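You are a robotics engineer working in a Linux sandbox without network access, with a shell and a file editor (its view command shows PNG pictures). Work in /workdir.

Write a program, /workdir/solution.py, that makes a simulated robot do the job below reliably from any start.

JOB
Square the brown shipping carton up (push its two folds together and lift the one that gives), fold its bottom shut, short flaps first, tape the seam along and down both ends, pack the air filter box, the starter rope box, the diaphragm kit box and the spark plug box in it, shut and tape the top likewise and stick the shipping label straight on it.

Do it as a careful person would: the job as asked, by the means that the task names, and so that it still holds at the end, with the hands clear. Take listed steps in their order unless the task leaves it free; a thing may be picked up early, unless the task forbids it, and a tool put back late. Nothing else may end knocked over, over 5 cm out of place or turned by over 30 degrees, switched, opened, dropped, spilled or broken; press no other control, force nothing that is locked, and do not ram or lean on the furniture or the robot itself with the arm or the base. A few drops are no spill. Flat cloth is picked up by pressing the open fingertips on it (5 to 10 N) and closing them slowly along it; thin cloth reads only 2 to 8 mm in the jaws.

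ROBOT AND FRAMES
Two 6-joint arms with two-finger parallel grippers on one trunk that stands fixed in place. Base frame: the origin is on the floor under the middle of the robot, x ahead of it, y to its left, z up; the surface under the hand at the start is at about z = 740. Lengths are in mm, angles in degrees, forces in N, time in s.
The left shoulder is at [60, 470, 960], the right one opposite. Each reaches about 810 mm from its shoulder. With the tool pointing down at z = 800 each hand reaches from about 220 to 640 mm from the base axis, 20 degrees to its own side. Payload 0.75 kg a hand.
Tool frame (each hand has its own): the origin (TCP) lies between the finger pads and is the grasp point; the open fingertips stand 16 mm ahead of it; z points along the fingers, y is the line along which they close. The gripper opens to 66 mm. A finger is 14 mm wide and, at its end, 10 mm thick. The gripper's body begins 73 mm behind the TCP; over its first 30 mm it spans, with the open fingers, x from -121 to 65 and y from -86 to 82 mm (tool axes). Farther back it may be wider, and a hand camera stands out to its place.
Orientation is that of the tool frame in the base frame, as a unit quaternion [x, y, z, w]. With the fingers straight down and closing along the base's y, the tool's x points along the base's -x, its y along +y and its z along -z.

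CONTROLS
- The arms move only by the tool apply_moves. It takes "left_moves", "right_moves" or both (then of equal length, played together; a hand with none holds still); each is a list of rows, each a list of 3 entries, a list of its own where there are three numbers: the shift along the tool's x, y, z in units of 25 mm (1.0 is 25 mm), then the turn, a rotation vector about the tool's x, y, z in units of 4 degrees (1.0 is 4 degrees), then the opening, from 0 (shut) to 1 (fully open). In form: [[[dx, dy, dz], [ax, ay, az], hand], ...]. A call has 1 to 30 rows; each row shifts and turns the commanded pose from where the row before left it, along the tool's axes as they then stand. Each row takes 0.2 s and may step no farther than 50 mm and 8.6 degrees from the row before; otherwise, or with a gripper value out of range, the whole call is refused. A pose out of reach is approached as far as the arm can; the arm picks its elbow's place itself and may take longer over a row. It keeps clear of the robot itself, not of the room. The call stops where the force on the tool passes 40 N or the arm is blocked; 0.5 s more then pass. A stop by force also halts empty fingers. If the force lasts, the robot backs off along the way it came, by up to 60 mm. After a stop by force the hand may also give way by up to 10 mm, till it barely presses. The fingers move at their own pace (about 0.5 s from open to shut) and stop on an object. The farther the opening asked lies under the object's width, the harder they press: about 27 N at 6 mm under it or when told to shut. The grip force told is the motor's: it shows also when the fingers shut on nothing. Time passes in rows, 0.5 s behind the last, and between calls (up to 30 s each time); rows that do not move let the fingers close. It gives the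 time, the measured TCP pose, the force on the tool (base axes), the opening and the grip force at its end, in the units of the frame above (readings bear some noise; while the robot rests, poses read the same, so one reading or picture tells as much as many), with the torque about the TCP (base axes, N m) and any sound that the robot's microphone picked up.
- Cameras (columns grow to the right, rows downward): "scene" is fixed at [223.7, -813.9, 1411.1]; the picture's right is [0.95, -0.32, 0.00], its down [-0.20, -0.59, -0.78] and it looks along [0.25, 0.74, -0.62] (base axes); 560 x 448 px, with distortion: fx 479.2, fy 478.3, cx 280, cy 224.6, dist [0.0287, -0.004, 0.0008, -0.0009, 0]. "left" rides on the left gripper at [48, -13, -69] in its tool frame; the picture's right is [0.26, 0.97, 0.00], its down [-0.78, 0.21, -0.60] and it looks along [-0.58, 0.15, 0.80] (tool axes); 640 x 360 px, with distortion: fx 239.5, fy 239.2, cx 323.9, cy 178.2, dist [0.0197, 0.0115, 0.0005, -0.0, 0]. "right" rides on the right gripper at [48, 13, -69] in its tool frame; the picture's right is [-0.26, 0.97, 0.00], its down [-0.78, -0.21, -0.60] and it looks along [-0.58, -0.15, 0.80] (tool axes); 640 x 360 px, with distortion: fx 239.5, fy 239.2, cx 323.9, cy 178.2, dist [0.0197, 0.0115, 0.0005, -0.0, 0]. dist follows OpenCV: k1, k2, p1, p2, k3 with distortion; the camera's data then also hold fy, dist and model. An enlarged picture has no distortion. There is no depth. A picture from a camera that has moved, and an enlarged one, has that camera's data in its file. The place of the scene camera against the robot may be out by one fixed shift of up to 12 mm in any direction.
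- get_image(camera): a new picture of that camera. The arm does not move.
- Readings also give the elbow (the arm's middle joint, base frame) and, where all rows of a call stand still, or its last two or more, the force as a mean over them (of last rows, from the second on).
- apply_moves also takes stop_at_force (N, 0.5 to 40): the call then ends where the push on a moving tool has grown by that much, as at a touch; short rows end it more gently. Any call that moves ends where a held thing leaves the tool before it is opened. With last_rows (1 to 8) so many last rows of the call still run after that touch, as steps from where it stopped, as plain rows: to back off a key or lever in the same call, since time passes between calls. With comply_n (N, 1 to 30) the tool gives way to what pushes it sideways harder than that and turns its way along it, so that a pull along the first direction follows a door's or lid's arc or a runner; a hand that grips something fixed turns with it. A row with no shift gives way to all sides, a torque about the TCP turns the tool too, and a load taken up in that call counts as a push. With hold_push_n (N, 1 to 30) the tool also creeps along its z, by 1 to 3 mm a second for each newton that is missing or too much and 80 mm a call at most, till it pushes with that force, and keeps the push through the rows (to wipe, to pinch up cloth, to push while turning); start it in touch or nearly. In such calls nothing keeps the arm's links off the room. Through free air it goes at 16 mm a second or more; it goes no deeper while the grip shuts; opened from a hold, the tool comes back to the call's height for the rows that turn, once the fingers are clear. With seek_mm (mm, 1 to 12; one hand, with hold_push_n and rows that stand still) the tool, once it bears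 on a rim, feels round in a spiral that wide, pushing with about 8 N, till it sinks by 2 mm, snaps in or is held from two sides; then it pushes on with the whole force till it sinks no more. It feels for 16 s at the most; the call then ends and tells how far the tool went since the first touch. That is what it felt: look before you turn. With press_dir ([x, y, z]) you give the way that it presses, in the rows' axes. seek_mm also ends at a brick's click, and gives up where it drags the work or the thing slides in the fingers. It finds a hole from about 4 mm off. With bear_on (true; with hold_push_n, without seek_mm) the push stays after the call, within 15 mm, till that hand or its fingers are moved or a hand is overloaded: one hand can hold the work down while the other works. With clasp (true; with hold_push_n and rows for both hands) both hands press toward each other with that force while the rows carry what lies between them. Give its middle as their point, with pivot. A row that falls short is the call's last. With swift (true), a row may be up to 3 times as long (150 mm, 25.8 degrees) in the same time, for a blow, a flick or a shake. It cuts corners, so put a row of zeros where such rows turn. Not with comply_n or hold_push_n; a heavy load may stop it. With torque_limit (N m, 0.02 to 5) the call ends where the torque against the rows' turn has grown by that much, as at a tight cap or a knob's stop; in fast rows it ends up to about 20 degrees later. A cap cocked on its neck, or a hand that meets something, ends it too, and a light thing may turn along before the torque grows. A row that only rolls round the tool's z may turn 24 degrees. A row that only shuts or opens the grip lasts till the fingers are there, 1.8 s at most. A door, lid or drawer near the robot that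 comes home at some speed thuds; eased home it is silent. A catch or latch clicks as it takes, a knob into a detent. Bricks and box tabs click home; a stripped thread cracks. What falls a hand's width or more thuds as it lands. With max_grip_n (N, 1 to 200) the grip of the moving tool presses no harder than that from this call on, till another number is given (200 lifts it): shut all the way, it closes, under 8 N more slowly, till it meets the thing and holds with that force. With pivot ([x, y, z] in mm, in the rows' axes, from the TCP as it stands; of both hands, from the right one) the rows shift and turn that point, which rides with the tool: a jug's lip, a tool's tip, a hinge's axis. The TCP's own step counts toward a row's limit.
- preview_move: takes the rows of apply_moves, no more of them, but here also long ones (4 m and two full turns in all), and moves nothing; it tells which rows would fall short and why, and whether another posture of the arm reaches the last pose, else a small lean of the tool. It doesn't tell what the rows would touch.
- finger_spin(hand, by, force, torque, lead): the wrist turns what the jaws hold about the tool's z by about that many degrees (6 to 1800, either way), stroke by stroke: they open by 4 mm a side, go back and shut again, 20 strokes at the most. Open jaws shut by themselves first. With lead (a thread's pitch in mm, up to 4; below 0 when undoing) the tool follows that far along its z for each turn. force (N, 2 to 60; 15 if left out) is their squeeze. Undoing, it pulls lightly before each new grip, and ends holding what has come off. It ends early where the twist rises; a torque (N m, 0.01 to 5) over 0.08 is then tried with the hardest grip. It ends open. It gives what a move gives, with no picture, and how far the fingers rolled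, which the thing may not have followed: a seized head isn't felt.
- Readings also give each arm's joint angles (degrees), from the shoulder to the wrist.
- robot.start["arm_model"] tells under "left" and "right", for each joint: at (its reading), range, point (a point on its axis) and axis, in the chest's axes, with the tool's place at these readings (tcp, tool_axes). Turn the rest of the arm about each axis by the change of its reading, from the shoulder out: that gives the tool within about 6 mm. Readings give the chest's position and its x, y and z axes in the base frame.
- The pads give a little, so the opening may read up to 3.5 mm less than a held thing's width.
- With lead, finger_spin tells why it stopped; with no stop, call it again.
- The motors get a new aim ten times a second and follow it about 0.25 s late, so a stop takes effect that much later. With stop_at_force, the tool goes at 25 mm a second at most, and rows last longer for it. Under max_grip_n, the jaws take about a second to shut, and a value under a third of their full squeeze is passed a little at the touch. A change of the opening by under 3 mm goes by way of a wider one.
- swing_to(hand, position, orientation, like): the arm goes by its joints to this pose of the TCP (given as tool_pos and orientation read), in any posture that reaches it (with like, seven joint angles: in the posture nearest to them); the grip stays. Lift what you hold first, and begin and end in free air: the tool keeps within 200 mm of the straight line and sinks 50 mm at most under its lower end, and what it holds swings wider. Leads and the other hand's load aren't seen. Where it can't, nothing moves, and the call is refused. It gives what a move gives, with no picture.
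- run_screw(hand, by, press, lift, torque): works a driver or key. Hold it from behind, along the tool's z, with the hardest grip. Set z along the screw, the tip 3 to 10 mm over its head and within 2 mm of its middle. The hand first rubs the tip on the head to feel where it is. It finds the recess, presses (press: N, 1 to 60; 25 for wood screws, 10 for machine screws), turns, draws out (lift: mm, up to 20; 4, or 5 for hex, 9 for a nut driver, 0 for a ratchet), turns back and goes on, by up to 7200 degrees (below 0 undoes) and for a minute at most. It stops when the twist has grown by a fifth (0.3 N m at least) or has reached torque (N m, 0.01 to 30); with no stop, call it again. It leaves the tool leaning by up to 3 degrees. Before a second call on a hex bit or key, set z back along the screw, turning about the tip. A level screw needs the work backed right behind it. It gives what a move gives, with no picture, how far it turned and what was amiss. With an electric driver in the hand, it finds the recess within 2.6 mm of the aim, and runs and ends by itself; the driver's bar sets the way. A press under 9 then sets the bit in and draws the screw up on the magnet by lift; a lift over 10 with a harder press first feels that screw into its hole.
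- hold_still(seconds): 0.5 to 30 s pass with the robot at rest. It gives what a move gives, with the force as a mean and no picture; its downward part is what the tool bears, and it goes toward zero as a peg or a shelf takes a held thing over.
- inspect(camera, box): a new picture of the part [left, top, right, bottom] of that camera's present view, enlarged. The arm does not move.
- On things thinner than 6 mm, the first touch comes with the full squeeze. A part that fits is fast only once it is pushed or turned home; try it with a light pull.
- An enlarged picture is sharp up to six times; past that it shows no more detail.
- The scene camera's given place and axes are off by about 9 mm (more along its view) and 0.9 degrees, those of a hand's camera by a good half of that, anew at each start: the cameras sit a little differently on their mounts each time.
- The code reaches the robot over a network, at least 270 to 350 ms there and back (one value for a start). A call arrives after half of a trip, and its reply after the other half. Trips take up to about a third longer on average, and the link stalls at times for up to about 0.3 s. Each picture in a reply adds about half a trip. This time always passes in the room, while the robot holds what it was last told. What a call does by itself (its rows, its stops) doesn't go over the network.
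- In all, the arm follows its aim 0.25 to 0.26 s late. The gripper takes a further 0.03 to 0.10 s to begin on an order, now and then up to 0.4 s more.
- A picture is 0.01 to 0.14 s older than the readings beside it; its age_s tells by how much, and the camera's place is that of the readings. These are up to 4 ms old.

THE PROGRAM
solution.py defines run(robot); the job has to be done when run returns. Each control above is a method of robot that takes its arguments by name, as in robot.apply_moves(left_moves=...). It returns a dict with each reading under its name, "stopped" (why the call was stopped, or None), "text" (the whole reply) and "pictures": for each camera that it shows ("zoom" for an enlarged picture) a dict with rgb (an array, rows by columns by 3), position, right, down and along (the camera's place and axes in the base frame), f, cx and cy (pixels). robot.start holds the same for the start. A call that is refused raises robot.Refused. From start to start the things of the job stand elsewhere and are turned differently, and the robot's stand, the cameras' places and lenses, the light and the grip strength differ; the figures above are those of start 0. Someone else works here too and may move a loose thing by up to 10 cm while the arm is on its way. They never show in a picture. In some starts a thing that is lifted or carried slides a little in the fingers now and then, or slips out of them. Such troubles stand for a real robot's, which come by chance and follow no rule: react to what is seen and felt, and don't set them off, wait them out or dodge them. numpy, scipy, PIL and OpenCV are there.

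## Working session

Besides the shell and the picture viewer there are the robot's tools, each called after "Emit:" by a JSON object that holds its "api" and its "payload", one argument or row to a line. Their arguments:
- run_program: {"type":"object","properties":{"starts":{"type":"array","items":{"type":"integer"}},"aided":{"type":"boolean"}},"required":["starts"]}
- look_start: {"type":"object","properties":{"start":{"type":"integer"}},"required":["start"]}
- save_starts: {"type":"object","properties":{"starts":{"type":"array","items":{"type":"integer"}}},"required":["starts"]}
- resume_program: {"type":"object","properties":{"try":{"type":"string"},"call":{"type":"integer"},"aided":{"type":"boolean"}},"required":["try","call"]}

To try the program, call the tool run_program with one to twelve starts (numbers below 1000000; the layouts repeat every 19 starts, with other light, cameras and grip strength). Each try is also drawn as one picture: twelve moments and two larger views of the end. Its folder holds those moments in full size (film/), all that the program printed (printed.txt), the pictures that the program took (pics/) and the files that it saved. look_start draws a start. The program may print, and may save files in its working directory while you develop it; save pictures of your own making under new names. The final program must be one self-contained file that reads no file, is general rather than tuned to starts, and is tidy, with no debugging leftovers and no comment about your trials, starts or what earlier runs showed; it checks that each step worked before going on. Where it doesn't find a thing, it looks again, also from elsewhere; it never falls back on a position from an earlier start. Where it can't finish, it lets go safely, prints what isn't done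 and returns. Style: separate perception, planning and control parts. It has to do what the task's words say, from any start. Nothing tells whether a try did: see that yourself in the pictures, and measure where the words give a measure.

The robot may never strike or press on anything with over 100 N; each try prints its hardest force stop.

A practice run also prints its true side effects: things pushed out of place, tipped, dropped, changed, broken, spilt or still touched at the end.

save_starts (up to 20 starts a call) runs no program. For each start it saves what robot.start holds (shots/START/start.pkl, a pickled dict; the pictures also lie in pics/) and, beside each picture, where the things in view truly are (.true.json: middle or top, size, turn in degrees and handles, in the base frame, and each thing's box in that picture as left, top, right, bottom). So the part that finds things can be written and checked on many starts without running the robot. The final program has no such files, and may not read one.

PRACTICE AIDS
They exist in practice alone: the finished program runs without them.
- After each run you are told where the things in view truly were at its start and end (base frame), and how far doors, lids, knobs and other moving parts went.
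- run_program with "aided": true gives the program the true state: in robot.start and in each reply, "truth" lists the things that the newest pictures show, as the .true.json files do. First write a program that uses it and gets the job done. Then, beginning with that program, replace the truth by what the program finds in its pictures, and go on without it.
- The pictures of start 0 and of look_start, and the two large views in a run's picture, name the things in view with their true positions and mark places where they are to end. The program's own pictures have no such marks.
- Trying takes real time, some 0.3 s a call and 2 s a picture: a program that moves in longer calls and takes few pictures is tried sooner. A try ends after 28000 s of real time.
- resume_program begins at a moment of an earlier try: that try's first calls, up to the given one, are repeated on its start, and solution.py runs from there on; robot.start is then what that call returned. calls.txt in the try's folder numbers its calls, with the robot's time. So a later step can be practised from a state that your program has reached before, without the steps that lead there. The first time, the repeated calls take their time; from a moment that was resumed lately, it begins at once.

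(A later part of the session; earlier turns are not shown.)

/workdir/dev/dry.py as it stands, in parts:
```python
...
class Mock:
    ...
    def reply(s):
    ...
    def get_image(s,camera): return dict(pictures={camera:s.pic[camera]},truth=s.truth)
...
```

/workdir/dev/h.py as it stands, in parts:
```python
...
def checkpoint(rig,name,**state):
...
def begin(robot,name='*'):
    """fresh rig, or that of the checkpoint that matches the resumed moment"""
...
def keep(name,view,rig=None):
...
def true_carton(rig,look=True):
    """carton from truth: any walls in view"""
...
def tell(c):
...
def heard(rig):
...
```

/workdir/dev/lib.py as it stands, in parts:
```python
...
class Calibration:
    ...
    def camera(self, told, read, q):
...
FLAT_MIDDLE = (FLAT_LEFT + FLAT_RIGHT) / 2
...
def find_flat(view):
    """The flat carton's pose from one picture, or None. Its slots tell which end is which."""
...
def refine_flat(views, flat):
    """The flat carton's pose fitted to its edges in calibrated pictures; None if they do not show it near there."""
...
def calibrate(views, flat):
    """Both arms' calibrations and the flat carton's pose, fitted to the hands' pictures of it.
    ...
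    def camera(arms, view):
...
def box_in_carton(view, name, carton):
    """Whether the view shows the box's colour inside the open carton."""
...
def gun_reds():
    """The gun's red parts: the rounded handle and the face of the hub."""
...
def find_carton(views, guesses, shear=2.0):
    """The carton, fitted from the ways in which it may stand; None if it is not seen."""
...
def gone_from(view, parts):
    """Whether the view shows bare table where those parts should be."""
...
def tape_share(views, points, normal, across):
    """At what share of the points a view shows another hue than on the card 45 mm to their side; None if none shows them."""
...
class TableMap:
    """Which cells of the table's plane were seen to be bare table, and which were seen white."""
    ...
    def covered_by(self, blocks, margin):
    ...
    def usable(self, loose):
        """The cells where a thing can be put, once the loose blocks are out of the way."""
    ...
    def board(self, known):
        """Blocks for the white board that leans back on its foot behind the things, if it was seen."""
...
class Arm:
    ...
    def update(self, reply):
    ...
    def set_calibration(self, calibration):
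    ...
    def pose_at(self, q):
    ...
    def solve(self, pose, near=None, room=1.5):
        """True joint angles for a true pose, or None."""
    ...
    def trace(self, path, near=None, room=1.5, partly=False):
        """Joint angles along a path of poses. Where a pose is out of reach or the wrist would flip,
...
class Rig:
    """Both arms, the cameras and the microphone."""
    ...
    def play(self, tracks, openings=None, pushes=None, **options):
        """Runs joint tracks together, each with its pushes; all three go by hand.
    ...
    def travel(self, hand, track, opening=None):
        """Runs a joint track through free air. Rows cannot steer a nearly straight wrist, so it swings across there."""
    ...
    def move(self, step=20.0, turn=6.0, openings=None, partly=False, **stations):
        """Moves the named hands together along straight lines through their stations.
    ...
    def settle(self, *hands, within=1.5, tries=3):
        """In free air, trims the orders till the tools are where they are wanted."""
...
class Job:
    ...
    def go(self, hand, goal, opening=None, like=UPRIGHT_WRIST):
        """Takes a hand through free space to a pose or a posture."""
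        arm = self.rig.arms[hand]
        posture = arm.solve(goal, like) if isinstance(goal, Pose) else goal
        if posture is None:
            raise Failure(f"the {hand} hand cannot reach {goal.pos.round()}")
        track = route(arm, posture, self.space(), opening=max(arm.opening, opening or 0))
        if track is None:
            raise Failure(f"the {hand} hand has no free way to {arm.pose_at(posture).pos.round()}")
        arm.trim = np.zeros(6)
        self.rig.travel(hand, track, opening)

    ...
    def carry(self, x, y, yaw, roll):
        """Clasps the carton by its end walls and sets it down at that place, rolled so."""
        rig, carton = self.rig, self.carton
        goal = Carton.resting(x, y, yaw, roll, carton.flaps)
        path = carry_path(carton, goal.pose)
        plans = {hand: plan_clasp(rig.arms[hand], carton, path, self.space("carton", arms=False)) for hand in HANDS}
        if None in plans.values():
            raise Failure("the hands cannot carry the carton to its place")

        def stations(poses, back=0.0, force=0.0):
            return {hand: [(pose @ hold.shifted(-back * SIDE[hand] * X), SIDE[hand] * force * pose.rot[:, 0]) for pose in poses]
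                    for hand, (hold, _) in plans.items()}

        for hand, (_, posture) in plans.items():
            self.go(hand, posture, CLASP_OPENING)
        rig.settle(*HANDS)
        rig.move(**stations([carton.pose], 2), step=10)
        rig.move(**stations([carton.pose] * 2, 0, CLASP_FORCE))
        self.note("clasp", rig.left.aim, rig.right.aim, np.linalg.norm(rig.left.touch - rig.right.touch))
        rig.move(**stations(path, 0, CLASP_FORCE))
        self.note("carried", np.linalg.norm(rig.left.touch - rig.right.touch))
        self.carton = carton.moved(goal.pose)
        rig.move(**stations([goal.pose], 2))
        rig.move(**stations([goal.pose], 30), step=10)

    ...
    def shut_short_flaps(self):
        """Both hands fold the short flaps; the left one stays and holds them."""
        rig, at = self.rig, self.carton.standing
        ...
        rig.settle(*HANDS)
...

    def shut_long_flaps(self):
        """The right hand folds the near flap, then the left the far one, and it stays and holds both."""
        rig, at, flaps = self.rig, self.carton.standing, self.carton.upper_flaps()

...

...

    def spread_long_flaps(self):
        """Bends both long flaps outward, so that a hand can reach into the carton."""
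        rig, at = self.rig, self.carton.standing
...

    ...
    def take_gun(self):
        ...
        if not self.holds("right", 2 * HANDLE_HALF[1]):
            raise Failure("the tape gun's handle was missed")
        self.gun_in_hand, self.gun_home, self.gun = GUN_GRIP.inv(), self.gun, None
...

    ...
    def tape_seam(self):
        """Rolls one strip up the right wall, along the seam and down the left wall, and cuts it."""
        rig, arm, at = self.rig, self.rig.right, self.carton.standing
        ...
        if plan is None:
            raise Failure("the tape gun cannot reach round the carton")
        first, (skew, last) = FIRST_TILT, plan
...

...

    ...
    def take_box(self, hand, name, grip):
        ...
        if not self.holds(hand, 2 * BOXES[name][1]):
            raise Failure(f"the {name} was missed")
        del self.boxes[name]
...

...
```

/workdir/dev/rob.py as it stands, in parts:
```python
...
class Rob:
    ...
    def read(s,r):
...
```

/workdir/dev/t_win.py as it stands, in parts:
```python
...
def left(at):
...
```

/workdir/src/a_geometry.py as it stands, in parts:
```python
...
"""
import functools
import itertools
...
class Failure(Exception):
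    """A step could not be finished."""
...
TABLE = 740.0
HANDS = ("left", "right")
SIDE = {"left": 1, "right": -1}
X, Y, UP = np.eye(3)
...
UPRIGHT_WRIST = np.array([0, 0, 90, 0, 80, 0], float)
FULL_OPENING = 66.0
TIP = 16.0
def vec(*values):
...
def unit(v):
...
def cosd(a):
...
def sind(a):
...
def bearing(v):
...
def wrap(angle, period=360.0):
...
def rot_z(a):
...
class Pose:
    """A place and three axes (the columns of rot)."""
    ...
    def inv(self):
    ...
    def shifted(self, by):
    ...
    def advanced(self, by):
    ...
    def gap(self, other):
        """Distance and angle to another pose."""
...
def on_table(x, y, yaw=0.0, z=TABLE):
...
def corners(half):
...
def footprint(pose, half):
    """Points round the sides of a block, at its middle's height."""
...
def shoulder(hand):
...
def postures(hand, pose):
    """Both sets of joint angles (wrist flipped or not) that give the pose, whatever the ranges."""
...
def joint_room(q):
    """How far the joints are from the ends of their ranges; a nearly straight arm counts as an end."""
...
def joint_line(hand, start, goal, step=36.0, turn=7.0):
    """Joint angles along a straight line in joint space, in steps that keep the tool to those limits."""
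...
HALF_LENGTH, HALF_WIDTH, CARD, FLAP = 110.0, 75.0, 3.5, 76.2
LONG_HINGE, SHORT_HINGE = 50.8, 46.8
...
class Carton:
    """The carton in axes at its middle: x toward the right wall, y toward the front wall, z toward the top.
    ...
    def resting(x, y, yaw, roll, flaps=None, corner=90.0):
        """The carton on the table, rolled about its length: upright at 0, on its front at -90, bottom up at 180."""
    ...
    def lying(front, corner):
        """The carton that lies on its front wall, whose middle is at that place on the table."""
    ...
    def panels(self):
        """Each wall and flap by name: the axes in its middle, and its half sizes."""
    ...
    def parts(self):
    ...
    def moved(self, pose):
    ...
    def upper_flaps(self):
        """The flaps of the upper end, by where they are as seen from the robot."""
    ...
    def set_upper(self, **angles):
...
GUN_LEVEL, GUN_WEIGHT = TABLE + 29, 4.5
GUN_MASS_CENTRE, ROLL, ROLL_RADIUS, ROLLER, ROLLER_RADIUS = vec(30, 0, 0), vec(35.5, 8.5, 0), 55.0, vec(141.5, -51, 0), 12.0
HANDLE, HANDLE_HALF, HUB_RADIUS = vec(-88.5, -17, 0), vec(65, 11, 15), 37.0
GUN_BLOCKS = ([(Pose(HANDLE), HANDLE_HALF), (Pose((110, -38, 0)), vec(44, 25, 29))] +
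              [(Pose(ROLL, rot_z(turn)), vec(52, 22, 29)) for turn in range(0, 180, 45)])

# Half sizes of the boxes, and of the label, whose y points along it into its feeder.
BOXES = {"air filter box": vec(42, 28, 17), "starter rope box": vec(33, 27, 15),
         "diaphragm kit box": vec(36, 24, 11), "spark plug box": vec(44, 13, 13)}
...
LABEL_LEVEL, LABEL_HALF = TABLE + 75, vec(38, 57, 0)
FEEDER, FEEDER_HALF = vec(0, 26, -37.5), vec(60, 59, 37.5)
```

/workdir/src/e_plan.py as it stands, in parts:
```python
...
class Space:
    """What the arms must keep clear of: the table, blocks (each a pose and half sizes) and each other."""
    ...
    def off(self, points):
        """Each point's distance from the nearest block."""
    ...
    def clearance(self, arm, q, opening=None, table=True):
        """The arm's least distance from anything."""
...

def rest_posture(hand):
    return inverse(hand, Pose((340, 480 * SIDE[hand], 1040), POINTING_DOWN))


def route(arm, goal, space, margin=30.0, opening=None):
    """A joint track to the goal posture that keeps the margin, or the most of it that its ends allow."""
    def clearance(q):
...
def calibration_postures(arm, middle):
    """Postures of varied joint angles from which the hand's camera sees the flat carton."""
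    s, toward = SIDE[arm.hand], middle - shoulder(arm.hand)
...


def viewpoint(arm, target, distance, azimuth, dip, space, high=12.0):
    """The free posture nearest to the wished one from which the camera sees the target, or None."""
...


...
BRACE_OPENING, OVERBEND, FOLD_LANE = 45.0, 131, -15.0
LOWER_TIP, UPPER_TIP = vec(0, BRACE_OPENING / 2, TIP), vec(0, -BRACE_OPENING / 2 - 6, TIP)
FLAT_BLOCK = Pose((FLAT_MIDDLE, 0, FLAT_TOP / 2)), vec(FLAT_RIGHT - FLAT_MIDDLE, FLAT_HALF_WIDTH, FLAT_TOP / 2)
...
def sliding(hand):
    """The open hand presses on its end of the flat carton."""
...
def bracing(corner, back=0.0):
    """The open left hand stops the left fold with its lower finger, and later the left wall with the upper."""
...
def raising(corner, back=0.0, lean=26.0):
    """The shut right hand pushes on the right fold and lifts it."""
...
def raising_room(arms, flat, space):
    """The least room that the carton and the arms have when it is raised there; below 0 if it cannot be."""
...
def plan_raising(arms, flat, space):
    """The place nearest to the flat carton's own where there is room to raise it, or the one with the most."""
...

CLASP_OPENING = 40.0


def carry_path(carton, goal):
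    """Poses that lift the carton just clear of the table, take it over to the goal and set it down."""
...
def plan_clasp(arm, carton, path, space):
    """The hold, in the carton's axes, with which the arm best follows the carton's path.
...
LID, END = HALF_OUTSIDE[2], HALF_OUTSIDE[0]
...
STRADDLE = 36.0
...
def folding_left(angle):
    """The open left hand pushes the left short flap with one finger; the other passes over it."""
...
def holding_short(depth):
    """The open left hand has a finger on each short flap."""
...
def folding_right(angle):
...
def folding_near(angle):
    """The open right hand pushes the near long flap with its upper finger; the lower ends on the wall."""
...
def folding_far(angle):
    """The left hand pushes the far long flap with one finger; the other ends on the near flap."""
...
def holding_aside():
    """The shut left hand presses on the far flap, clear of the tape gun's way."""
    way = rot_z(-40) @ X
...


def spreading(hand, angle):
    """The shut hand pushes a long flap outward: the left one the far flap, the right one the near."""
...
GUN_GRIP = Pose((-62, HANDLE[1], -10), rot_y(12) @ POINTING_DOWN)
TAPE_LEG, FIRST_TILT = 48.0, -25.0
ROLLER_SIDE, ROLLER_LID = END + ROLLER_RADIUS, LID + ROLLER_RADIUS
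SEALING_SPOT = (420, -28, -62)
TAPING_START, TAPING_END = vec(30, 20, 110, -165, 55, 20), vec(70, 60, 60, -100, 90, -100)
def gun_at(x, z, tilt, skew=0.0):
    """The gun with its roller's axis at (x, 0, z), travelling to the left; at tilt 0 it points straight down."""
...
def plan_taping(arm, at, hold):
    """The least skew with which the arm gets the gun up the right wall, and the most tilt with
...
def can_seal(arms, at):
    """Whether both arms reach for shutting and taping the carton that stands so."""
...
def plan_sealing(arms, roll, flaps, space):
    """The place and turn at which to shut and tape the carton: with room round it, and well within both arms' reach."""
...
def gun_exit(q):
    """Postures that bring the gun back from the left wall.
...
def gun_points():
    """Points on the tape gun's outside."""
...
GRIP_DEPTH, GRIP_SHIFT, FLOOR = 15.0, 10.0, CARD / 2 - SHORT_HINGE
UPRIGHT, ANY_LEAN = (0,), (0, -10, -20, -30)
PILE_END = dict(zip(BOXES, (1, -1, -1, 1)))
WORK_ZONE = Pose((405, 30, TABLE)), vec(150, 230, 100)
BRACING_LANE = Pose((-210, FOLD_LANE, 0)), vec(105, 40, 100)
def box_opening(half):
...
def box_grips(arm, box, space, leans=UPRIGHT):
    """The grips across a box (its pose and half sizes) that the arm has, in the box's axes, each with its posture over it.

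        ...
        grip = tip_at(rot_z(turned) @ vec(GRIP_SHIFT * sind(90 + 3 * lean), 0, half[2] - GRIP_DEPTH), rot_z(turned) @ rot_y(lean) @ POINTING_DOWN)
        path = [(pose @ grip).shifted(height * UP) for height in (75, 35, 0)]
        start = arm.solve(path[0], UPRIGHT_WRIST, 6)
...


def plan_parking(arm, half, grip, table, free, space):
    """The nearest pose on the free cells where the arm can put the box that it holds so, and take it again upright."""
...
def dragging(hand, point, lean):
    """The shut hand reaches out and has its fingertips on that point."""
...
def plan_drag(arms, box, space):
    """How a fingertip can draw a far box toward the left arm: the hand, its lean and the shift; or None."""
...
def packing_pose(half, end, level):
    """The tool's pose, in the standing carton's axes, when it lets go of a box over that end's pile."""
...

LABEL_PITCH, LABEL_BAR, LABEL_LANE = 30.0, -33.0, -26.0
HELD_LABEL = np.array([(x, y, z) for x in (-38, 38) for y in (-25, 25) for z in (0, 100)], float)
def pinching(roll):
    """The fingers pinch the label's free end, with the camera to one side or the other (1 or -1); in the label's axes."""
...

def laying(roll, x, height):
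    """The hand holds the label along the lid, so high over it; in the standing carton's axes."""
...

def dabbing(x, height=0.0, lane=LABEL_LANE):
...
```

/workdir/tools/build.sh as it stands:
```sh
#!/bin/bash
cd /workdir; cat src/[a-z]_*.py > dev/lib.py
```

View /workdir/v/a.png

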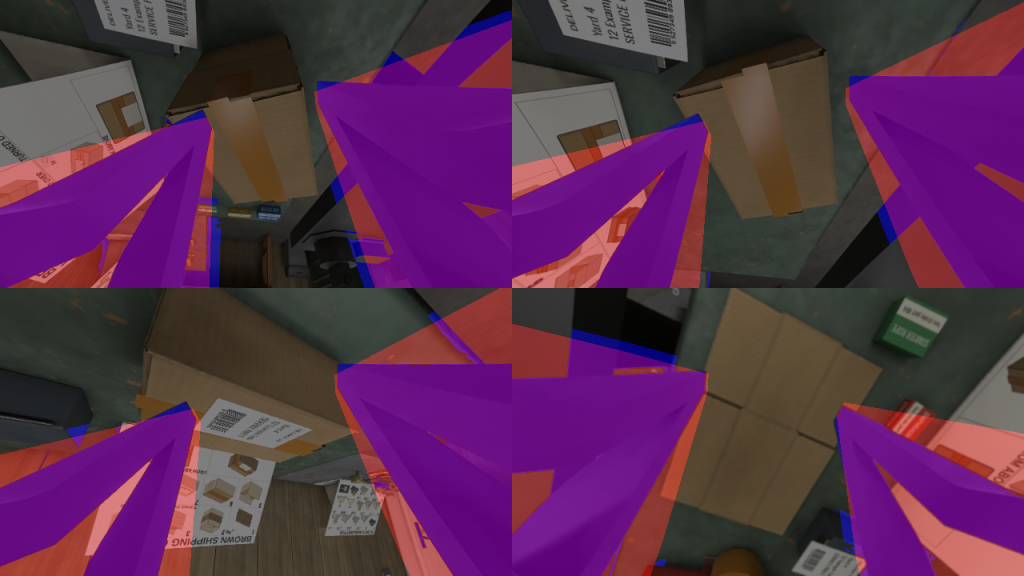

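```bash
cd /workdir; python3 - <<'E'
def sub(p,a,b,n=1):
    s=open(p).read(); assert s.count(a)>=1,(p,a); open(p,'w').write(s.replace(a,b) if n==0 else s.replace(a,b,n))
P='src/e_plan.py'
sub(P,"path = [(pose @ grip).shifted(height * UP) for height in (75, 35, 0)]","path = [(pose @ grip).advanced(by) for by in (-75, -35, 0)] + [(pose @ grip).shifted(55 * UP)]")
sub(P,"def rest_posture(hand):",'''# What is kept clear of before the table has been seen: all that is low, and all that is far.
UNSEEN = [(Pose((600, 0, TABLE)), vec(400, 900, 85)), (Pose((880, 0, TABLE)), vec(190, 900, 270))]


def rest_posture(hand):''')
sub(P,"CLASP_OPENING = 40.0","CLASP_OPENING, EASY_SPOT = 40.0, (400, 20, -85)")
sub(P,"LABEL_PITCH, LABEL_BAR, LABEL_LANE = 30.0, -33.0, -26.0","LABEL_PITCH, LABEL_BAR, LABEL_LANE, LABELLING_SPOT = 30.0, -33.0, -26.0, (400, 100, -90)")
sub(P,"def laying(",'''def plan_pinch(arm, label, space):
    """The roll with which the arm best pinches the label, and its posture just short of it; or None."""
    found = [(min(space.clearance(arm, q, 50), 30) - 0.02 * np.abs(q - UPRIGHT_WRIST).sum(), roll, q)
             for roll in (1, -1) for q in postures(arm.hand, (label @ pinching(roll)).advanced(-40))
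             if joint_room(q) > 5 and arm.trace(peeling(label, roll), q)]
    return max(found, key=lambda entry: entry[0])[1:] if found else None


def peeling(label, roll):
    """The poses from the pinch on that lift the label off its backing."""
    return [label @ pinching(roll).shifted(by) for by in ((0, 0, 0), (0, 7, 25), (0, 13, 50), (0, 13, 75), (0, -20, 150))]


def laying(''')
E
cat > src/f_job.py <<'E'


# ======================================================================================
# The job: getting about and looking
# ======================================================================================

class Bench:
    """What is known of the things on the table, and how the hands get about and look at them."""

    def __init__(self, rig):
        self.rig = rig
        self.table = self.flat = self.carton = self.gun = self.label = None
        self.board, self.boxes, self.tumbled = [], {}, set()

    def blocks(self, *without):
        """Blocks for all things but the named ones."""
        blocks = {name: [box] for name, box in self.boxes.items()}
        blocks["board"] = self.board if self.table else UNSEEN
        if self.flat:
            blocks["flat"] = [(self.flat @ FLAT_BLOCK[0], FLAT_BLOCK[1])]
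        if self.carton:
            blocks["carton"] = list(self.carton.panels().values())
        if self.gun:
            blocks["gun"] = [(self.gun @ pose, half) for pose, half in GUN_BLOCKS]
        if self.label:
            blocks["feeder"] = [(self.label @ Pose(FEEDER), FEEDER_HALF), (self.label, LABEL_HALF)]
        return [block for name in blocks if name not in without for block in blocks[name]]

    def space(self, *without, arms=False):
        return Space(self.blocks(*without), self.rig.arms.values() if arms else ())

    def go(self, hand, goal, opening=None, like=UPRIGHT_WRIST):
        """Takes a hand through free space to a pose or a posture."""
        arm = self.rig.arms[hand]
        posture = arm.solve(goal, like) if isinstance(goal, Pose) else goal
        if posture is None:
            raise Failure(f"the {hand} hand cannot reach {goal.pos.round()}")
        track = route(arm, posture, self.space(arms=True), opening=max(arm.opening, opening or 0))
        if track is None:
            raise Failure(f"the {hand} hand has no free way to {arm.pose_at(posture).pos.round()}")
        arm.trim = np.zeros(6)
        self.rig.travel(hand, track, opening)

    def rest(self, *hands):
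        for hand in hands:
            if np.abs(self.rig.arms[hand].aim - rest_posture(hand)).max() > 5:
                self.go(hand, rest_posture(hand))

    def look_at(self, hand, target, distance, dip=55, turn=0):
        """The hand's picture of the target, or None if it has no free place to take it from."""
        azimuth = bearing(target - shoulder(hand)) + turn
        posture = viewpoint(self.rig.arms[hand], target, distance, azimuth, dip, self.space(arms=True))
        if posture is None:
            return None
        self.go(hand, posture, FULL_OPENING)
        return self.rig.look(hand)

    def search(self, what, find, targets, hands, distance):
        """Looks at the targets from one place after another, till find makes something of a picture."""
        for (dip, turn, farther), target, hand in itertools.product(VIEWPOINTS, targets, hands):
            view = self.look_at(hand, target, farther * distance, dip, turn)
            found = view and find(view)
            if found:
                return found
        raise Failure(f"{what} was not found")

    def calibrate_arms(self):
        """Finds the flat carton, and from many pictures of it how the arms and cameras truly lie."""
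        rig, views = self.rig, []
        self.rest(*HANDS)
        flat = self.search("the flat carton", find_flat, [vec(400, -70, TABLE)], ("right", "left"), 420)
        self.rest("left")
        for hand in ("right", "left"):
            for posture in calibration_postures(rig.arms[hand], flat @ (FLAT_MIDDLE, 0, 5)):
                self.go(hand, posture)
                views.append(rig.look(hand))
            self.rest(hand)
        calibrations, flat, shares = calibrate(views, flat)
        if any(sum(share > 0.25 for view, share in zip(views, shares) if view.hand == hand) < 5 for hand in HANDS):
            raise Failure("the pictures of the flat carton do not agree")
        for hand in HANDS:
            rig.arms[hand].set_calibration(calibrations[hand])
        for view in views:
            view.pose = calibrations[view.hand].camera(view.told, view.read, view.joints)
        self.flat, self.views = flat, views

    def survey(self):
        """Finds the boxes, the label, the tape gun, the board and the bare table."""
        lefts = [vec(330, 450, TABLE), vec(480, 320, TABLE), vec(600, 80, TABLE)]
        rights = [vec(620, -200, TABLE), self.flat.pos + (70, -400, 0)]
        views = [self.look_at("left", target, 370, 62) for target in lefts]
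        self.rest("left")
        views += [self.look_at("right", target, 370, 55) for target in rights]
        self.rest("right")
        views = [view for view in views if view]

        def nearest(find, place=lambda found: found.pos):
            """What find gives for the picture that was taken nearest to the thing."""
            for pictures in (views, self.views):
                found = [(np.linalg.norm(place(thing) - view.pose.pos), thing) for view in pictures for thing in [find(view)] if thing]
                if found:
                    return min(found, key=lambda pair: pair[0])[1]
            return None

        self.label = nearest(find_label) or self.search("the label", find_label, rights, ("right",), 330)
        self.gun = nearest(find_gun) or self.search("the tape gun", find_gun, rights[::-1], ("right",), 330)
        for name in BOXES:
            find = functools.partial(find_box, name=name)
            self.boxes[name] = nearest(find, lambda box: box[0].pos) or self.search(f"the {name}", find, lefts[::-1], ("left",), 300)
        self.table = TableMap(views + self.views)
        self.bare = self.table.usable(self.blocks("board", "gun", "feeder"))
        self.board = self.table.board(self.blocks("board"))

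    def see_box(self, name, from_here=False):
        """Finds a box again near where it was, if so wished first from where the left hand is."""
        before = self.boxes[name][0]
        find = functools.partial(find_box, name=name, near=before.pos, tumbled=name in self.tumbled)
        pose, half = from_here and find(self.rig.look("left")) or self.search(f"the {name}", find, [before.pos], ("left",), 260)
        self.boxes[name] = on_table(*pose.pos[:2], before.yaw + wrap(pose.yaw - before.yaw, 180), pose.pos[2]), half

    def see_flat(self):
        def find(view):
            rough = refine_flat([view], self.flat) or find_flat(view)
            return rough and refine_flat([view], rough)

        self.flat = self.search("the flat carton", find, [self.flat @ (FLAT_MIDDLE, 0, 0)], ("right", "left"), 380)

    def see_carton(self, hands=HANDS, guesses=None, shear=2.0):
        """Finds the carton again, and gives the pictures."""
        views = []
        for dip, turn, farther in VIEWPOINTS[:3]:
            views += filter(None, [self.look_at(hand, self.carton.pose.pos, 370 * farther, dip - 12, turn) for hand in hands])
            found = views and find_carton(views, guesses or [self.carton], shear)
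            if found:
                self.carton = found
                return views
        raise Failure("the carton was not found")

    def see_gun(self):
        self.gun = self.search("the tape gun", functools.partial(find_gun, near=self.gun), [self.gun.pos], ("right",), 270)

    def expect_carton(self, *hands):
        """Makes sure, from where the hands are, that the carton has not been moved."""
        if any(gone_from(self.rig.look(hand), self.carton.parts()) for hand in hands):
            raise Failure("the carton is no longer where it was")


# ======================================================================================
# The job: its steps
# ======================================================================================

CLASP_FORCE, FOLD_FORCE, HOLD_FORCE, WALL_FORCE, SEAM_FORCE, SLIDE_FORCE, DAB_FORCE = 12.0, 5.0, 16.0, 6.0, 8.0, 6.0, 6.0


class Job(Bench):
    """The steps of the job. Each begins by looking, so that it can be tried again after a mishap."""

    def __init__(self, rig):
        super().__init__(rig)
        self.gun_home = self.gun_in_hand = self.box_in_hand = self.label_roll = None
        self.piles = {1: FLOOR, -1: FLOOR}

    def holds(self, hand, width):
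        return -4.5 < self.rig.arms[hand].width - width < 3

    # ---- Boxes ----

    def take_box(self, name, choose):
        """Lifts a box with the left hand, by the grip that choose gives for it as it lies. False if it has none."""
        rig, arm = self.rig, self.rig.left
        for _ in range(4):
            chosen = choose(self.boxes[name])
            if chosen is None:
                return False
            grip, posture = chosen
            self.go("left", posture, FULL_OPENING)
            rig.settle("left")
            self.see_box(name, from_here=True)
            pose, half = self.boxes[name]
            if max(np.divide(arm.goal.gap((pose @ grip).advanced(-75)), (15, 12))) < 1:
                break
        else:
            raise Failure(f"the {name} is not where the hand comes for it")
        rig.move(left=[(pose @ grip).advanced(-30)], openings={"left": box_opening(half)})
        rig.settle("left")
        rig.move(left=[pose @ grip], step=10)
        rig.grip("left", 0)
        if not self.holds("left", 2 * half[1]):
            raise Failure(f"the {name} was missed")
        del self.boxes[name]
        self.box_in_hand, arm.load = (name, half, grip), grip.inv() @ corners(half)
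        rig.move(left=[(pose @ grip).shifted(55 * UP)])
        return True

    def let_box_go(self, opening):
        if not self.holds("left", 2 * self.box_in_hand[1][1]):
            raise Failure(f"the {self.box_in_hand[0]} has slipped")
        self.rig.grip("left", opening)
        self.box_in_hand, self.rig.left.load = None, ()

    def put_box_down(self, keep_free=()):
        """Puts the held box on bare table, outside those blocks."""
        rig, (name, half, grip) = self.rig, self.box_in_hand
        free = self.bare & ~self.table.covered_by([*keep_free, WORK_ZONE], 12)
        pose = (plan_parking(rig.left, half, grip, self.table, free, self.space()) or
                plan_parking(rig.left, half, grip, self.table, self.bare, self.space()))
        if pose is None:
            raise Failure(f"there is no room to put the {name} down")
        self.go("left", (pose @ grip).shifted(55 * UP))
        rig.move(left=[(pose @ grip).shifted(12 * UP)])
        rig.settle("left")
        rig.move(left=[pose @ grip], step=5)
        self.let_box_go(box_opening(half))
        self.boxes[name] = pose, half
        rig.move(left=[(pose @ grip).shifted(55 * UP)])

    def drag_box(self, name):
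        """Draws a box that is too far for a grip toward the left arm, with a fingertip on its top."""
        rig = self.rig
        self.see_box(name)
        pose, half = self.boxes[name]
        plan = plan_drag(rig.arms, self.boxes[name], self.space(name))
        if plan is None:
            raise Failure(f"no hand can get at the {name}")
        hand, lean, shift = plan
        start, end = (dragging(hand, pose.pos + half[2] * UP + by, lean) for by in (0, shift))
        self.rest(*(other for other in HANDS if other != hand))
        self.go(hand, start.shifted(40 * UP), 0)
        rig.move(**{hand: [start.shifted(10 * UP)]})
        rig.settle(hand)
        press = -SLIDE_FORCE * UP
        rig.move(**{hand: [start, (start, press), (end, press + 0.4 * SLIDE_FORCE * unit(shift)), end, end.shifted(40 * UP)]}, step=8)
        self.boxes[name] = pose.shifted(shift), half
        self.rest("right")
        self.see_box(name)

    def park_box(self, name, keep_free=()):
        """Puts a box where it is out of the way and the left hand can take it upright."""
        def choose(box):
            return next(box_grips(self.rig.left, box, self.space(name, "flat"), ANY_LEAN), None)

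        for _ in range(4):
            if self.take_box(name, choose):
                return self.put_box_down(keep_free)
            self.drag_box(name)
        raise Failure(f"the {name} stays out of reach")

    def clear_boxes(self):
        """Moves the boxes that lie in the carton's way, or too far to be packed from there; the nearest first."""
        place = plan_raising(self.rig.arms, self.flat, self.space("flat", *BOXES)) or self.flat
        keep_free = [(place @ BRACING_LANE[0], BRACING_LANE[1])] + [(pose @ FLAT_BLOCK[0], FLAT_BLOCK[1] + 12) for pose in (self.flat, place)]
        zones = Space([(pose, half + (0, 0, 100)) for pose, half in [*keep_free, WORK_ZONE]])
        for name in sorted(self.boxes, key=lambda name: np.linalg.norm(self.boxes[name][0].pos - shoulder("left"))):
            box = self.boxes[name]
            if zones.off(footprint(*box)).min() < 2 or not any(box_grips(self.rig.left, box, self.space(name))):
                self.park_box(name, keep_free)

    def pack(self, name):
        rig, arm = self.rig, self.rig.left
        if name in self.tumbled and self.is_packed(name):
            self.boxes.pop(name, None)
            return
        self.see_carton(("right",))
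        at, end = self.carton.standing, PILE_END[name]

        def over(half):
            drop = at @ packing_pose(half, end, self.piles[end])
            return Pose((*drop.pos[:2], at.pos[2] + 150 + half[2]), drop.rot)

        def choose(box):
            there = arm.solve(over(box[1]), UPRIGHT_WRIST, room=-90)
            return min(box_grips(arm, box, self.space(name)), key=lambda pair: np.abs(pair[1] - there).sum(), default=None)

        if not self.take_box(name, choose):
            self.park_box(name)
            if not self.take_box(name, choose):
                raise Failure(f"the {name} cannot be taken upright")
        half = self.box_in_hand[1]
        if self.piles[end] + 2 * half[2] > SHORT_HINGE - CARD:
            end = -end
        drop = at @ packing_pose(half, end, self.piles[end])
        self.go("left", over(half))
        self.expect_carton("right")
        rig.move(left=[drop.shifted(45 * UP)])
        rig.settle("left")
        rig.move(left=[drop], step=10)
        self.let_box_go(FULL_OPENING)
        self.piles[end] += 2 * half[2] + 2
        rig.move(left=[over(half).shifted(-15 * UP)])
        if not (box_in_carton(rig.look("left"), name, self.carton) or self.is_packed(name)):
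            self.lose_box(name, half)
            raise Failure(f"the {name} is not in the carton")

    def is_packed(self, name):
        views = (self.look_at(hand, self.carton.pose.pos, 300, 80) for hand in ("left",))
        return any(view and box_in_carton(view, name, self.carton) for view in views)

    def lose_box(self, name, half):
        """Notes that a box has fallen from the left hand, so that it is looked for under it."""
        self.boxes[name] = on_table(*self.rig.left.pose.pos[:2], z=TABLE + half[2]), half
        self.tumbled.add(name)
        self.box_in_hand, self.rig.left.load = None, ()

    # ---- Squaring up ----

    def slide_flat(self, place):
        """Both open hands press on the flat carton and slide it to that place."""
        rig, press = self.rig, -SLIDE_FORCE * UP
        for hand in HANDS:
            self.go(hand, (self.flat @ sliding(hand)).shifted(45 * UP), BRACE_OPENING)
        rig.settle(*HANDS)
        pull = 0.4 * SLIDE_FORCE * unit(place.pos - self.flat.pos + 1e-6 * UP)
        starts, ends = ({hand: flat @ sliding(hand) for hand in HANDS} for flat in (self.flat, place))
        rig.move(**{hand: [starts[hand], (starts[hand], press), (starts[hand], press + pull), (ends[hand], press + pull), ends[hand],
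                           ends[hand].shifted(45 * UP)] for hand in HANDS}, step=8, turn=2)
        self.flat = place

    def place_flat(self):
        """Gets the flat carton to where there is room to raise it."""
        for tries_left in (2, 1, 0):
            self.see_flat()
            space = self.space("flat")
            if self.flat.pos[0] > 355 and raising_room(self.rig.arms, self.flat, space) > (10 if tries_left == 2 else 4):
                return
            place = plan_raising(self.rig.arms, self.flat, space)
            if place is None or not tries_left:
                raise Failure("there is no room to raise the carton")
            self.slide_flat(place)

    def press_folds(self, front, *stages, step=20.0, lean=26.0):
        """Moves both hands on the lying carton. A stage is its corner angle, the force between the
        folds, the downward force of the left and of the right hand, and how far both stand back."""
        stations = {"left": [], "right": []}
        for corner, squeeze, left_down, right_down, back in stages:
            across = squeeze * front.rot @ unit((HALF_LENGTH + HALF_WIDTH * cosd(corner), 0, HALF_WIDTH * sind(corner)))
            stations["left"].append((front @ bracing(corner, back), across * (1, 1, 0) - left_down * UP))
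            stations["right"].append((front @ raising(corner, back, lean), -across - right_down * UP))
        self.rig.left.contact = LOWER_TIP if stages[0][0] <= 55 else UPPER_TIP
        self.rig.move(**stations, step=step)
        return np.linalg.norm(self.rig.left.touch - self.rig.right.touch)

    def reach_folds(self, front, corner, back):
        self.go("left", (front @ bracing(corner, back)).shifted(50 * UP), BRACE_OPENING)
        self.go("right", (front @ raising(corner, back)).shifted(50 * UP), 0)
        self.rig.settle(*HANDS)

    def lift_fold(self):
        """Pushes the two folds together and lifts the right one till the carton has begun to open."""
        front = self.flat
        self.reach_folds(front, 0, 6)
        if any(gone_from(self.rig.look(hand), [front @ FLAT_BLOCK[0] @ corners(FLAT_BLOCK[1])]) for hand in HANDS):
            raise Failure("the flat carton is no longer where it was")
        for lean, force in ((26, 18), (32, 20), (22, 22)):
            self.press_folds(front, (0, 0, 0, 0, 6), (0, 0, 4, 3, 6), lean=lean, step=12)
            span = self.press_folds(front, (0, force / 2, 5, 3, 0), (0, force, 5, 2, 0), (0, force, 5, 2, 0), lean=lean)
            change = self.press_folds(front, (0, force, 5, 0, 0), (12, force, 5, 0, 0), (16, 14, 5, 0, 0), (20, 14, 5, 0, 0), lean=lean, step=7) - span
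            if -18 < change < -4.5:
                self.flat, self.carton = None, Carton.lying(front, 20)
                return
            self.press_folds(front, (20, 4, 4, 0, 0), (2, 4, 4, 0, 0), (0, 0, 0, 0, 6), lean=lean, step=7)
        raise Failure("the carton's fold does not lift")

    def square_up(self):
        """Raises the carton and bends it past square, so that it stays square."""
        rig = self.rig
        if self.carton:
            self.see_carton(guesses=[Carton.lying(self.carton.front, corner) for corner in (2, 20, 40, 60, 86)], shear=15)
            if self.carton.corner < 10:
                self.flat, self.carton = self.carton.front, None
        if self.flat:
            self.place_flat()
            self.lift_fold()
        elif self.carton.corner < 78:
            self.reach_folds(self.carton.front, self.carton.corner, 20)
            self.press_folds(self.carton.front, (self.carton.corner, 0, 0, 0, 20), (self.carton.corner, 0, 0, 0, 0), step=8)
        else:
            return
        front, first = self.carton.front, self.carton.corner
        stages = [(corner, np.interp(corner, (20, 32, 44, 56), (12, 8, 5, 4)), np.interp(corner, (20, 32, 44, 56), (5, 4, 2, 0)), 0, 0)
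                  for corner in np.linspace(first, OVERBEND, int(OVERBEND - first) // 4 + 1)[1:]]
        for _, part in itertools.groupby(stages, key=lambda stage: stage[0] <= 55):
            self.press_folds(front, *part)
        self.carton = Carton.lying(front, 86)
        self.press_folds(front, *[(corner, 0, 0, 0, 0) for corner in range(OVERBEND, 94, -3)])
        rig.move(left=[front @ bracing(95, 15)], right=[front @ raising(95, 45)], step=3)
        rig.left.contact = TIP * UP
        self.see_carton(shear=15)
        if self.carton.corner < 78:
            raise Failure("the carton has sprung back")

    # ---- Carrying the carton ----

    def carry(self, x, y, yaw, roll):
        """Clasps the carton by its end walls and sets it down at that place, rolled so. False if the arms cannot."""
        rig, carton = self.rig, self.carton
        goal = Carton.resting(x, y, yaw, roll, carton.flaps)
        path = carry_path(carton, goal.pose)
        plans = {hand: plan_clasp(rig.arms[hand], carton, path, self.space("carton")) for hand in HANDS}
        if None in plans.values():
            return False

        def stations(poses, back=0.0, force=0.0):
            return {hand: [(pose @ hold.shifted(-back * SIDE[hand] * X), SIDE[hand] * force * pose.rot[:, 0]) for pose in poses]
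                    for hand, (hold, _) in plans.items()}

        for hand, (_, posture) in plans.items():
            self.go(hand, posture, CLASP_OPENING)
        rig.settle(*HANDS)
        self.expect_carton(*HANDS)
        rig.move(**stations([carton.pose], 2), step=10)
        rig.move(**stations([carton.pose] * 2, 0, CLASP_FORCE))
        self.carton = carton.moved(goal.pose)
        rig.move(**stations(path, 0, CLASP_FORCE))
        rig.move(**stations([goal.pose], 2))
        rig.move(**stations([goal.pose], 30), step=10)
        self.see_carton()
        return True

    def bring(self, x, y, yaw, roll):
        """Carries the carton to that place, if need be by way of one that is easy for both arms."""
        if not (self.carry(x, y, yaw, roll) or self.carry(*EASY_SPOT, self.carton.roll) and self.carry(x, y, yaw, roll)):
            raise Failure("the hands cannot carry the carton to its place")

    def bring_to_seal(self, roll):
        """Stands the carton where both arms reach for shutting and taping it."""
        spot = plan_sealing(self.rig.arms, roll, self.carton.flaps, self.space("carton"))
        if spot is None:
            raise Failure("there is no room to tape the carton")
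        aim = vec(*spot)
        for _ in range(4):
            at = self.carton.standing
            if abs(self.carton.roll) == roll and all(can_seal(self.rig.arms, at @ drift) for drift in SEALING_DRIFTS):
                return
            self.bring(*aim, roll)
            aim -= 0.6 * np.clip(vec(*self.carton.pose.pos[:2], self.carton.pose.yaw) - spot, -12, 12)
        raise Failure("the carton does not come to stand where it can be taped")

    def turn_upright(self):
        """Turns the carton over in two quarter turns, and ends where it is packed."""
        self.see_carton()
        if abs(self.carton.roll) == 180:
            self.bring(*TURNING_SPOT, -90)
        self.bring(*PACKING_SPOT, 0)

    # ---- Flaps ----

    def shut_short_flaps(self):
        """Both hands fold the short flaps; the left one stays and holds them."""
        rig, at = self.rig, self.carton.standing
        self.go("left", at @ folding_left(-18).shifted(35 * UP), FULL_OPENING)
        self.go("right", at @ folding_right(-18).shifted(35 * UP), 0)
        rig.settle(*HANDS)
        self.expect_carton("left")
        angles = range(-18, 103, 10)
        rig.move(left=[at @ folding_left(a) for a in angles], right=[at @ folding_right(a) for a in angles], step=12)
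        rig.move(left=[at @ holding_short(18)], step=5)
        rig.move(right=[at @ folding_right(102).shifted(by) for by in (vec(20, 0, 20), vec(110, 0, 70))], step=15)
        self.carton.set_upper(left=100.0, right=100.0)

    def shut_long_flaps(self):
        """The right hand folds the near flap, then the left the far one, and it stays and holds both."""
        rig, at, flaps = self.rig, self.carton.standing, self.carton.upper_flaps()

        def stroke(folding, out, first, force):
            pushes = [(a, min(1, (a - first) / 15) * (-out * cosd(a - 10) - UP * sind(a - 10))) for a in np.linspace(first, 90, 14)]
            return [(at @ folding(a), FOLD_FORCE * at.rot @ way) for a, way in pushes] + [(at @ folding(90), -force * UP)]

        first = min(self.carton.flaps[flaps["near"]], 0) - 18
        self.go("right", at @ folding_near(first).shifted(-25 * Y), FULL_OPENING, vec(70, 30, 70, -39, 70, 0))
        rig.move(right=stroke(folding_near, -Y, first, 12), step=12)
        self.carton.set_upper(left=90.0, right=90.0, near=90.0)
        first = min(self.carton.flaps[flaps["far"]], 0) - 18
        rig.move(left=[at @ holding_short(-20), at @ holding_short(-70).shifted(-40 * X), at @ holding_short(-100).shifted(-90 * X)], step=15)
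        rig.move(left=[at @ folding_far(first).shifted(vec(-40, 10, 60)), at @ folding_far(first).shifted(vec(-40, 10, 0))],
                 openings={"left": STRADDLE})
        rig.move(left=stroke(folding_far, Y, first, HOLD_FORCE), step=12)
        self.carton.set_upper(far=90.0)
        rig.move(right=[at @ folding_near(90).shifted(by) for by in (vec(0, -10, 10), vec(0, -50, 60))], step=15)

    def spread_long_flaps(self):
        """Bends both long flaps outward, so that a hand can reach into the carton."""
        rig, at = self.rig, self.carton.standing
        for hand in HANDS:
            self.go(hand, at @ spreading(hand, 15).shifted(50 * UP), 0)
        rig.settle(*HANDS)
        angles = [*range(15, -91, -10), -80, -60, -40]
        rig.move(**{hand: [at @ spreading(hand, a) for a in angles] for hand in HANDS}, step=12)
        rig.move(**{hand: [at @ spreading(hand, -15).shifted(50 * UP)] for hand in HANDS})
        self.carton.set_upper(near=-35.0, far=-35.0)

    # ---- Tape ----

    def take_gun(self):
        rig, arm = self.rig, self.rig.right
        for _ in range(3):
            self.see_gun()
            grip = self.gun @ GUN_GRIP
            self.go("right", grip.advanced(-70), FULL_OPENING)
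            rig.settle("right")
            if not gone_from(rig.look("right"), [self.gun @ part for part in gun_reds()]):
                break
        rig.move(right=[grip], step=15)
        rig.grip("right", 0, rows=5)
        if not self.holds("right", 2 * HANDLE_HALF[1]):
            raise Failure("the tape gun's handle was missed")
        self.gun_in_hand, self.gun_home, self.gun = GUN_GRIP.inv(), self.gun, None
        arm.contact, arm.load = self.gun_in_hand @ ROLLER, self.gun_in_hand @ gun_points()
        arm.weight = self.gun_in_hand @ GUN_MASS_CENTRE, GUN_WEIGHT
        rig.move(right=[grip.shifted(30 * UP)], step=10)
        rig.move(right=[grip.shifted(110 * UP)])

    def forget_gun(self, place):
        arm = self.rig.right
        arm.contact, arm.load, arm.weight = TIP * UP, (), None
        self.gun, self.gun_in_hand = place, None

    def put_gun_back(self):
        rig, place = self.rig, self.gun_home @ self.gun_in_hand.inv()
        self.go("right", place.shifted(90 * UP))
        rig.settle("right")
        rig.move(right=[place.shifted(15 * UP)])
        rig.move(right=[place], step=4)
        self.forget_gun(self.gun_home)
        rig.grip("right", 50)
        rig.move(right=[place.advanced(-70)])

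    def tape_seam(self):
        """Rolls one strip up the right wall, along the seam and down the left wall, and cuts it."""
        rig, arm, at = self.rig, self.rig.right, self.carton.standing
        plan = plan_taping(arm, at, self.gun_in_hand)
        if plan is None:
            raise Failure("the tape gun cannot reach round the carton")
        first, (skew, last) = FIRST_TILT, plan

        def key(x, z, tilt, skew=0.0, push=np.zeros(3)):
            return at @ gun_at(x, z, tilt, skew) @ self.gun_in_hand.inv(), at.rot @ push

        def roller():
            return at.inv() @ arm.touch

        side, lid = ROLLER_SIDE, ROLLER_LID
        low, press = LID - TAPE_LEG, -WALL_FORCE * X
        self.go("right", key(side + 30, low + 25, first, skew)[0], like=TAPING_START)
        rig.move(right=[key(side + 18, low, first, skew)])
        rig.settle("right")
        rig.move(right=[key(side, low, first, skew), key(side, low, first, skew, press)], step=5)
        wall = roller()[0]
        rig.move(right=[key(wall, low, first, skew, press), key(wall, LID - 5, first, skew, press)], step=6)

        press = -SEAM_FORCE * UP
        rig.move(right=[key(side, LID, first, skew, -1.5 * X), key(side - 4, lid + 6, first + 5, skew), key(END - 15, lid + 3, -8, skew / 2)], step=6)
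        rig.move(right=[key(END - 17, lid - 3, -8, skew / 2), key(END - 22, lid - 3, -8, skew / 2, press)], step=6)
        top = roller()[2]
        rig.move(right=[key(END - 24, top, -8, skew / 2, press), key(30, top, 0, 0, press)], step=8)
        if roller()[0] > 80:
            raise Failure("the tape gun is stuck on the carton")
        rig.move(left=[at @ folding_far(90).shifted(15 * UP), at @ holding_aside().shifted(20 * UP)], openings={"left": 0})
        rig.move(left=[(at @ holding_aside(), -4 * UP), (at @ holding_aside(), -HOLD_FORCE * UP)], step=6)
        rig.move(right=[key(-END + 35, top, 22, 0, press)], step=8)
        top = roller()[2]
        rig.move(right=[key(-END, top, 32, 0, press), key(-side + 2, top - 2, last - 8, 0, press / 3), key(-side, top - 16, last - 2)], step=6, turn=4)

        press = WALL_FORCE * X
        rig.move(right=[key(-side + 6, top - 18, last), key(-side + 8, top - 18, last, 0, press)], step=6)
        wall, low = roller()[0] - 4, top - ROLLER_RADIUS - TAPE_LEG
        rig.move(right=[key(wall, top - 20, last, 0, press), key(wall, low, last, 0, press)], step=6, partly=True)
        rig.move(right=[arm.goal, arm.goal.shifted(at.rot @ (-10 * X))], step=4, partly=True)
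        rig.move(left=[at @ holding_aside().shifted(by) for by in (vec(0, 0, 0), vec(0, 8, 10), vec(-15, 45, 45))], step=12)
        self.rest("left")
        way = [arm.aim] + gun_exit(arm.aim)
        rig.play({"right": [q for a, b in zip(way, way[1:]) for q in joint_line("right", a, b, step=25)]})

    def check_tape(self):
        views, at = self.see_carton(), self.carton.standing
        stretches = {"seam": (np.linspace((-100, 0, LID), (100, 0, LID), 21), UP),
                     "left end": (np.linspace((-END, 0, LID - 8), (-END, 0, LID - 26), 7), -X),
                     "right end": (np.linspace((END, 0, LID - 8), (END, 0, LID - 26), 7), X)}
        for name, (points, normal) in stretches.items():
            share = tape_share(views, at @ points, at.rot @ normal, at.rot @ Y)
            if share is not None and share < 0.5:
                raise Failure(f"the tape is missing on the {name}")

    def seal(self, roll):
        """Shuts and tapes the end that is up when the carton is rolled so."""
        self.see_carton()
        self.bring_to_seal(roll)
        self.shut_short_flaps()
        self.shut_long_flaps()
        self.see_carton(("right",))
        self.take_gun()
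        self.tape_seam()
        self.put_gun_back()
        self.check_tape()

    # ---- The label ----

    def peel_label(self):
        rig, arm = self.rig, self.rig.right
        self.rest("left")
        self.label = self.search("the label", functools.partial(find_label, near=self.label.pos), [self.label.pos], ("right",), 250)
        plan = plan_pinch(arm, self.label, self.space("feeder"))
        if plan is None:
            raise Failure("the right hand cannot reach the label")
        roll, posture = plan
        path = peeling(self.label, roll)
        self.go("right", path[0].advanced(-40), 50, like=posture)
        rig.settle("right")
        rig.move(right=path[:1], step=8)
        rig.grip("right", 0, rows=5)
        self.label_roll, arm.load = roll, HELD_LABEL
        rig.move(right=path[1:-1], step=5)
        rig.move(right=path[-1:], step=10)

    def dab(self, places, lane=LABEL_LANE, stay=False):
        """The left hand presses the label on at these places along the lid."""
        at, press, keys = self.carton.standing, -DAB_FORCE * UP, []
        for x in places:
            up, down = at @ dabbing(x, 7, lane), at @ dabbing(x, 0, lane)
            keys += [up, up, down, (down, press), (down, press), down, up]
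        self.rig.move(left=keys[:-2] if stay else keys)

    def lay_label(self):
        """The right hand lays the label along the lid, and the left one presses it on and takes it over."""
        rig, at = self.rig, self.carton.standing

        def held(*places):
            return [at @ laying(self.label_roll, x, height) for x, height in places]

        self.go("left", at @ dabbing(-130, 70), 40)
        self.go("right", held((35, 100))[0], like=rig.right.aim)
        rig.settle("right")
        self.expect_carton("left")
        rig.move(right=held((35, 66), (47, 45), (56, 18)), step=6)
        rig.move(left=[at @ dabbing(-48, 25)])
        rig.settle("left")
        self.dab((-48, -37, -26, -15, 5), stay=True)
        rig.grip("right", 10, rows=3)
        self.label_roll, rig.right.load, retreat = None, (), held((70, 18), (95, 22), (140, 70))
        rig.move(right=retreat[:2], step=5)
        rig.move(right=retreat[2:])
        rig.move(left=[at @ dabbing(5), at @ dabbing(5, 7), at @ dabbing(10, 20)])
        self.dab(range(16, 53, 9))
        rig.move(left=[at @ dabbing(40, 30), at @ dabbing(-100, 90)], step=10)

    def stick_label(self):
        self.see_carton()
        if np.abs(vec(*self.carton.pose.pos[:2], self.carton.pose.yaw) - LABELLING_SPOT).max() > 20:
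            self.bring(*LABELLING_SPOT, 0)
        self.peel_label()
        self.lay_label()

    def check_label(self):
        self.see_carton()
        at = self.carton.standing
        lid = at @ (LID * UP)
        label = self.search("the label on the carton", functools.partial(find_label, near=lid, level=lid[2] + 2), [lid], HANDS, 280)
        if abs(wrap(label.yaw - at.yaw, 90)) > 6:
            raise Failure("the label is askew")

    # ---- Mishaps ----

    def recover(self):
        """Gets both hands clear after a mishap, with what they hold put down."""
        rig = self.rig
        if self.box_in_hand and not self.holds("left", 2 * self.box_in_hand[1][1]):
            self.lose_box(*self.box_in_hand[:2])
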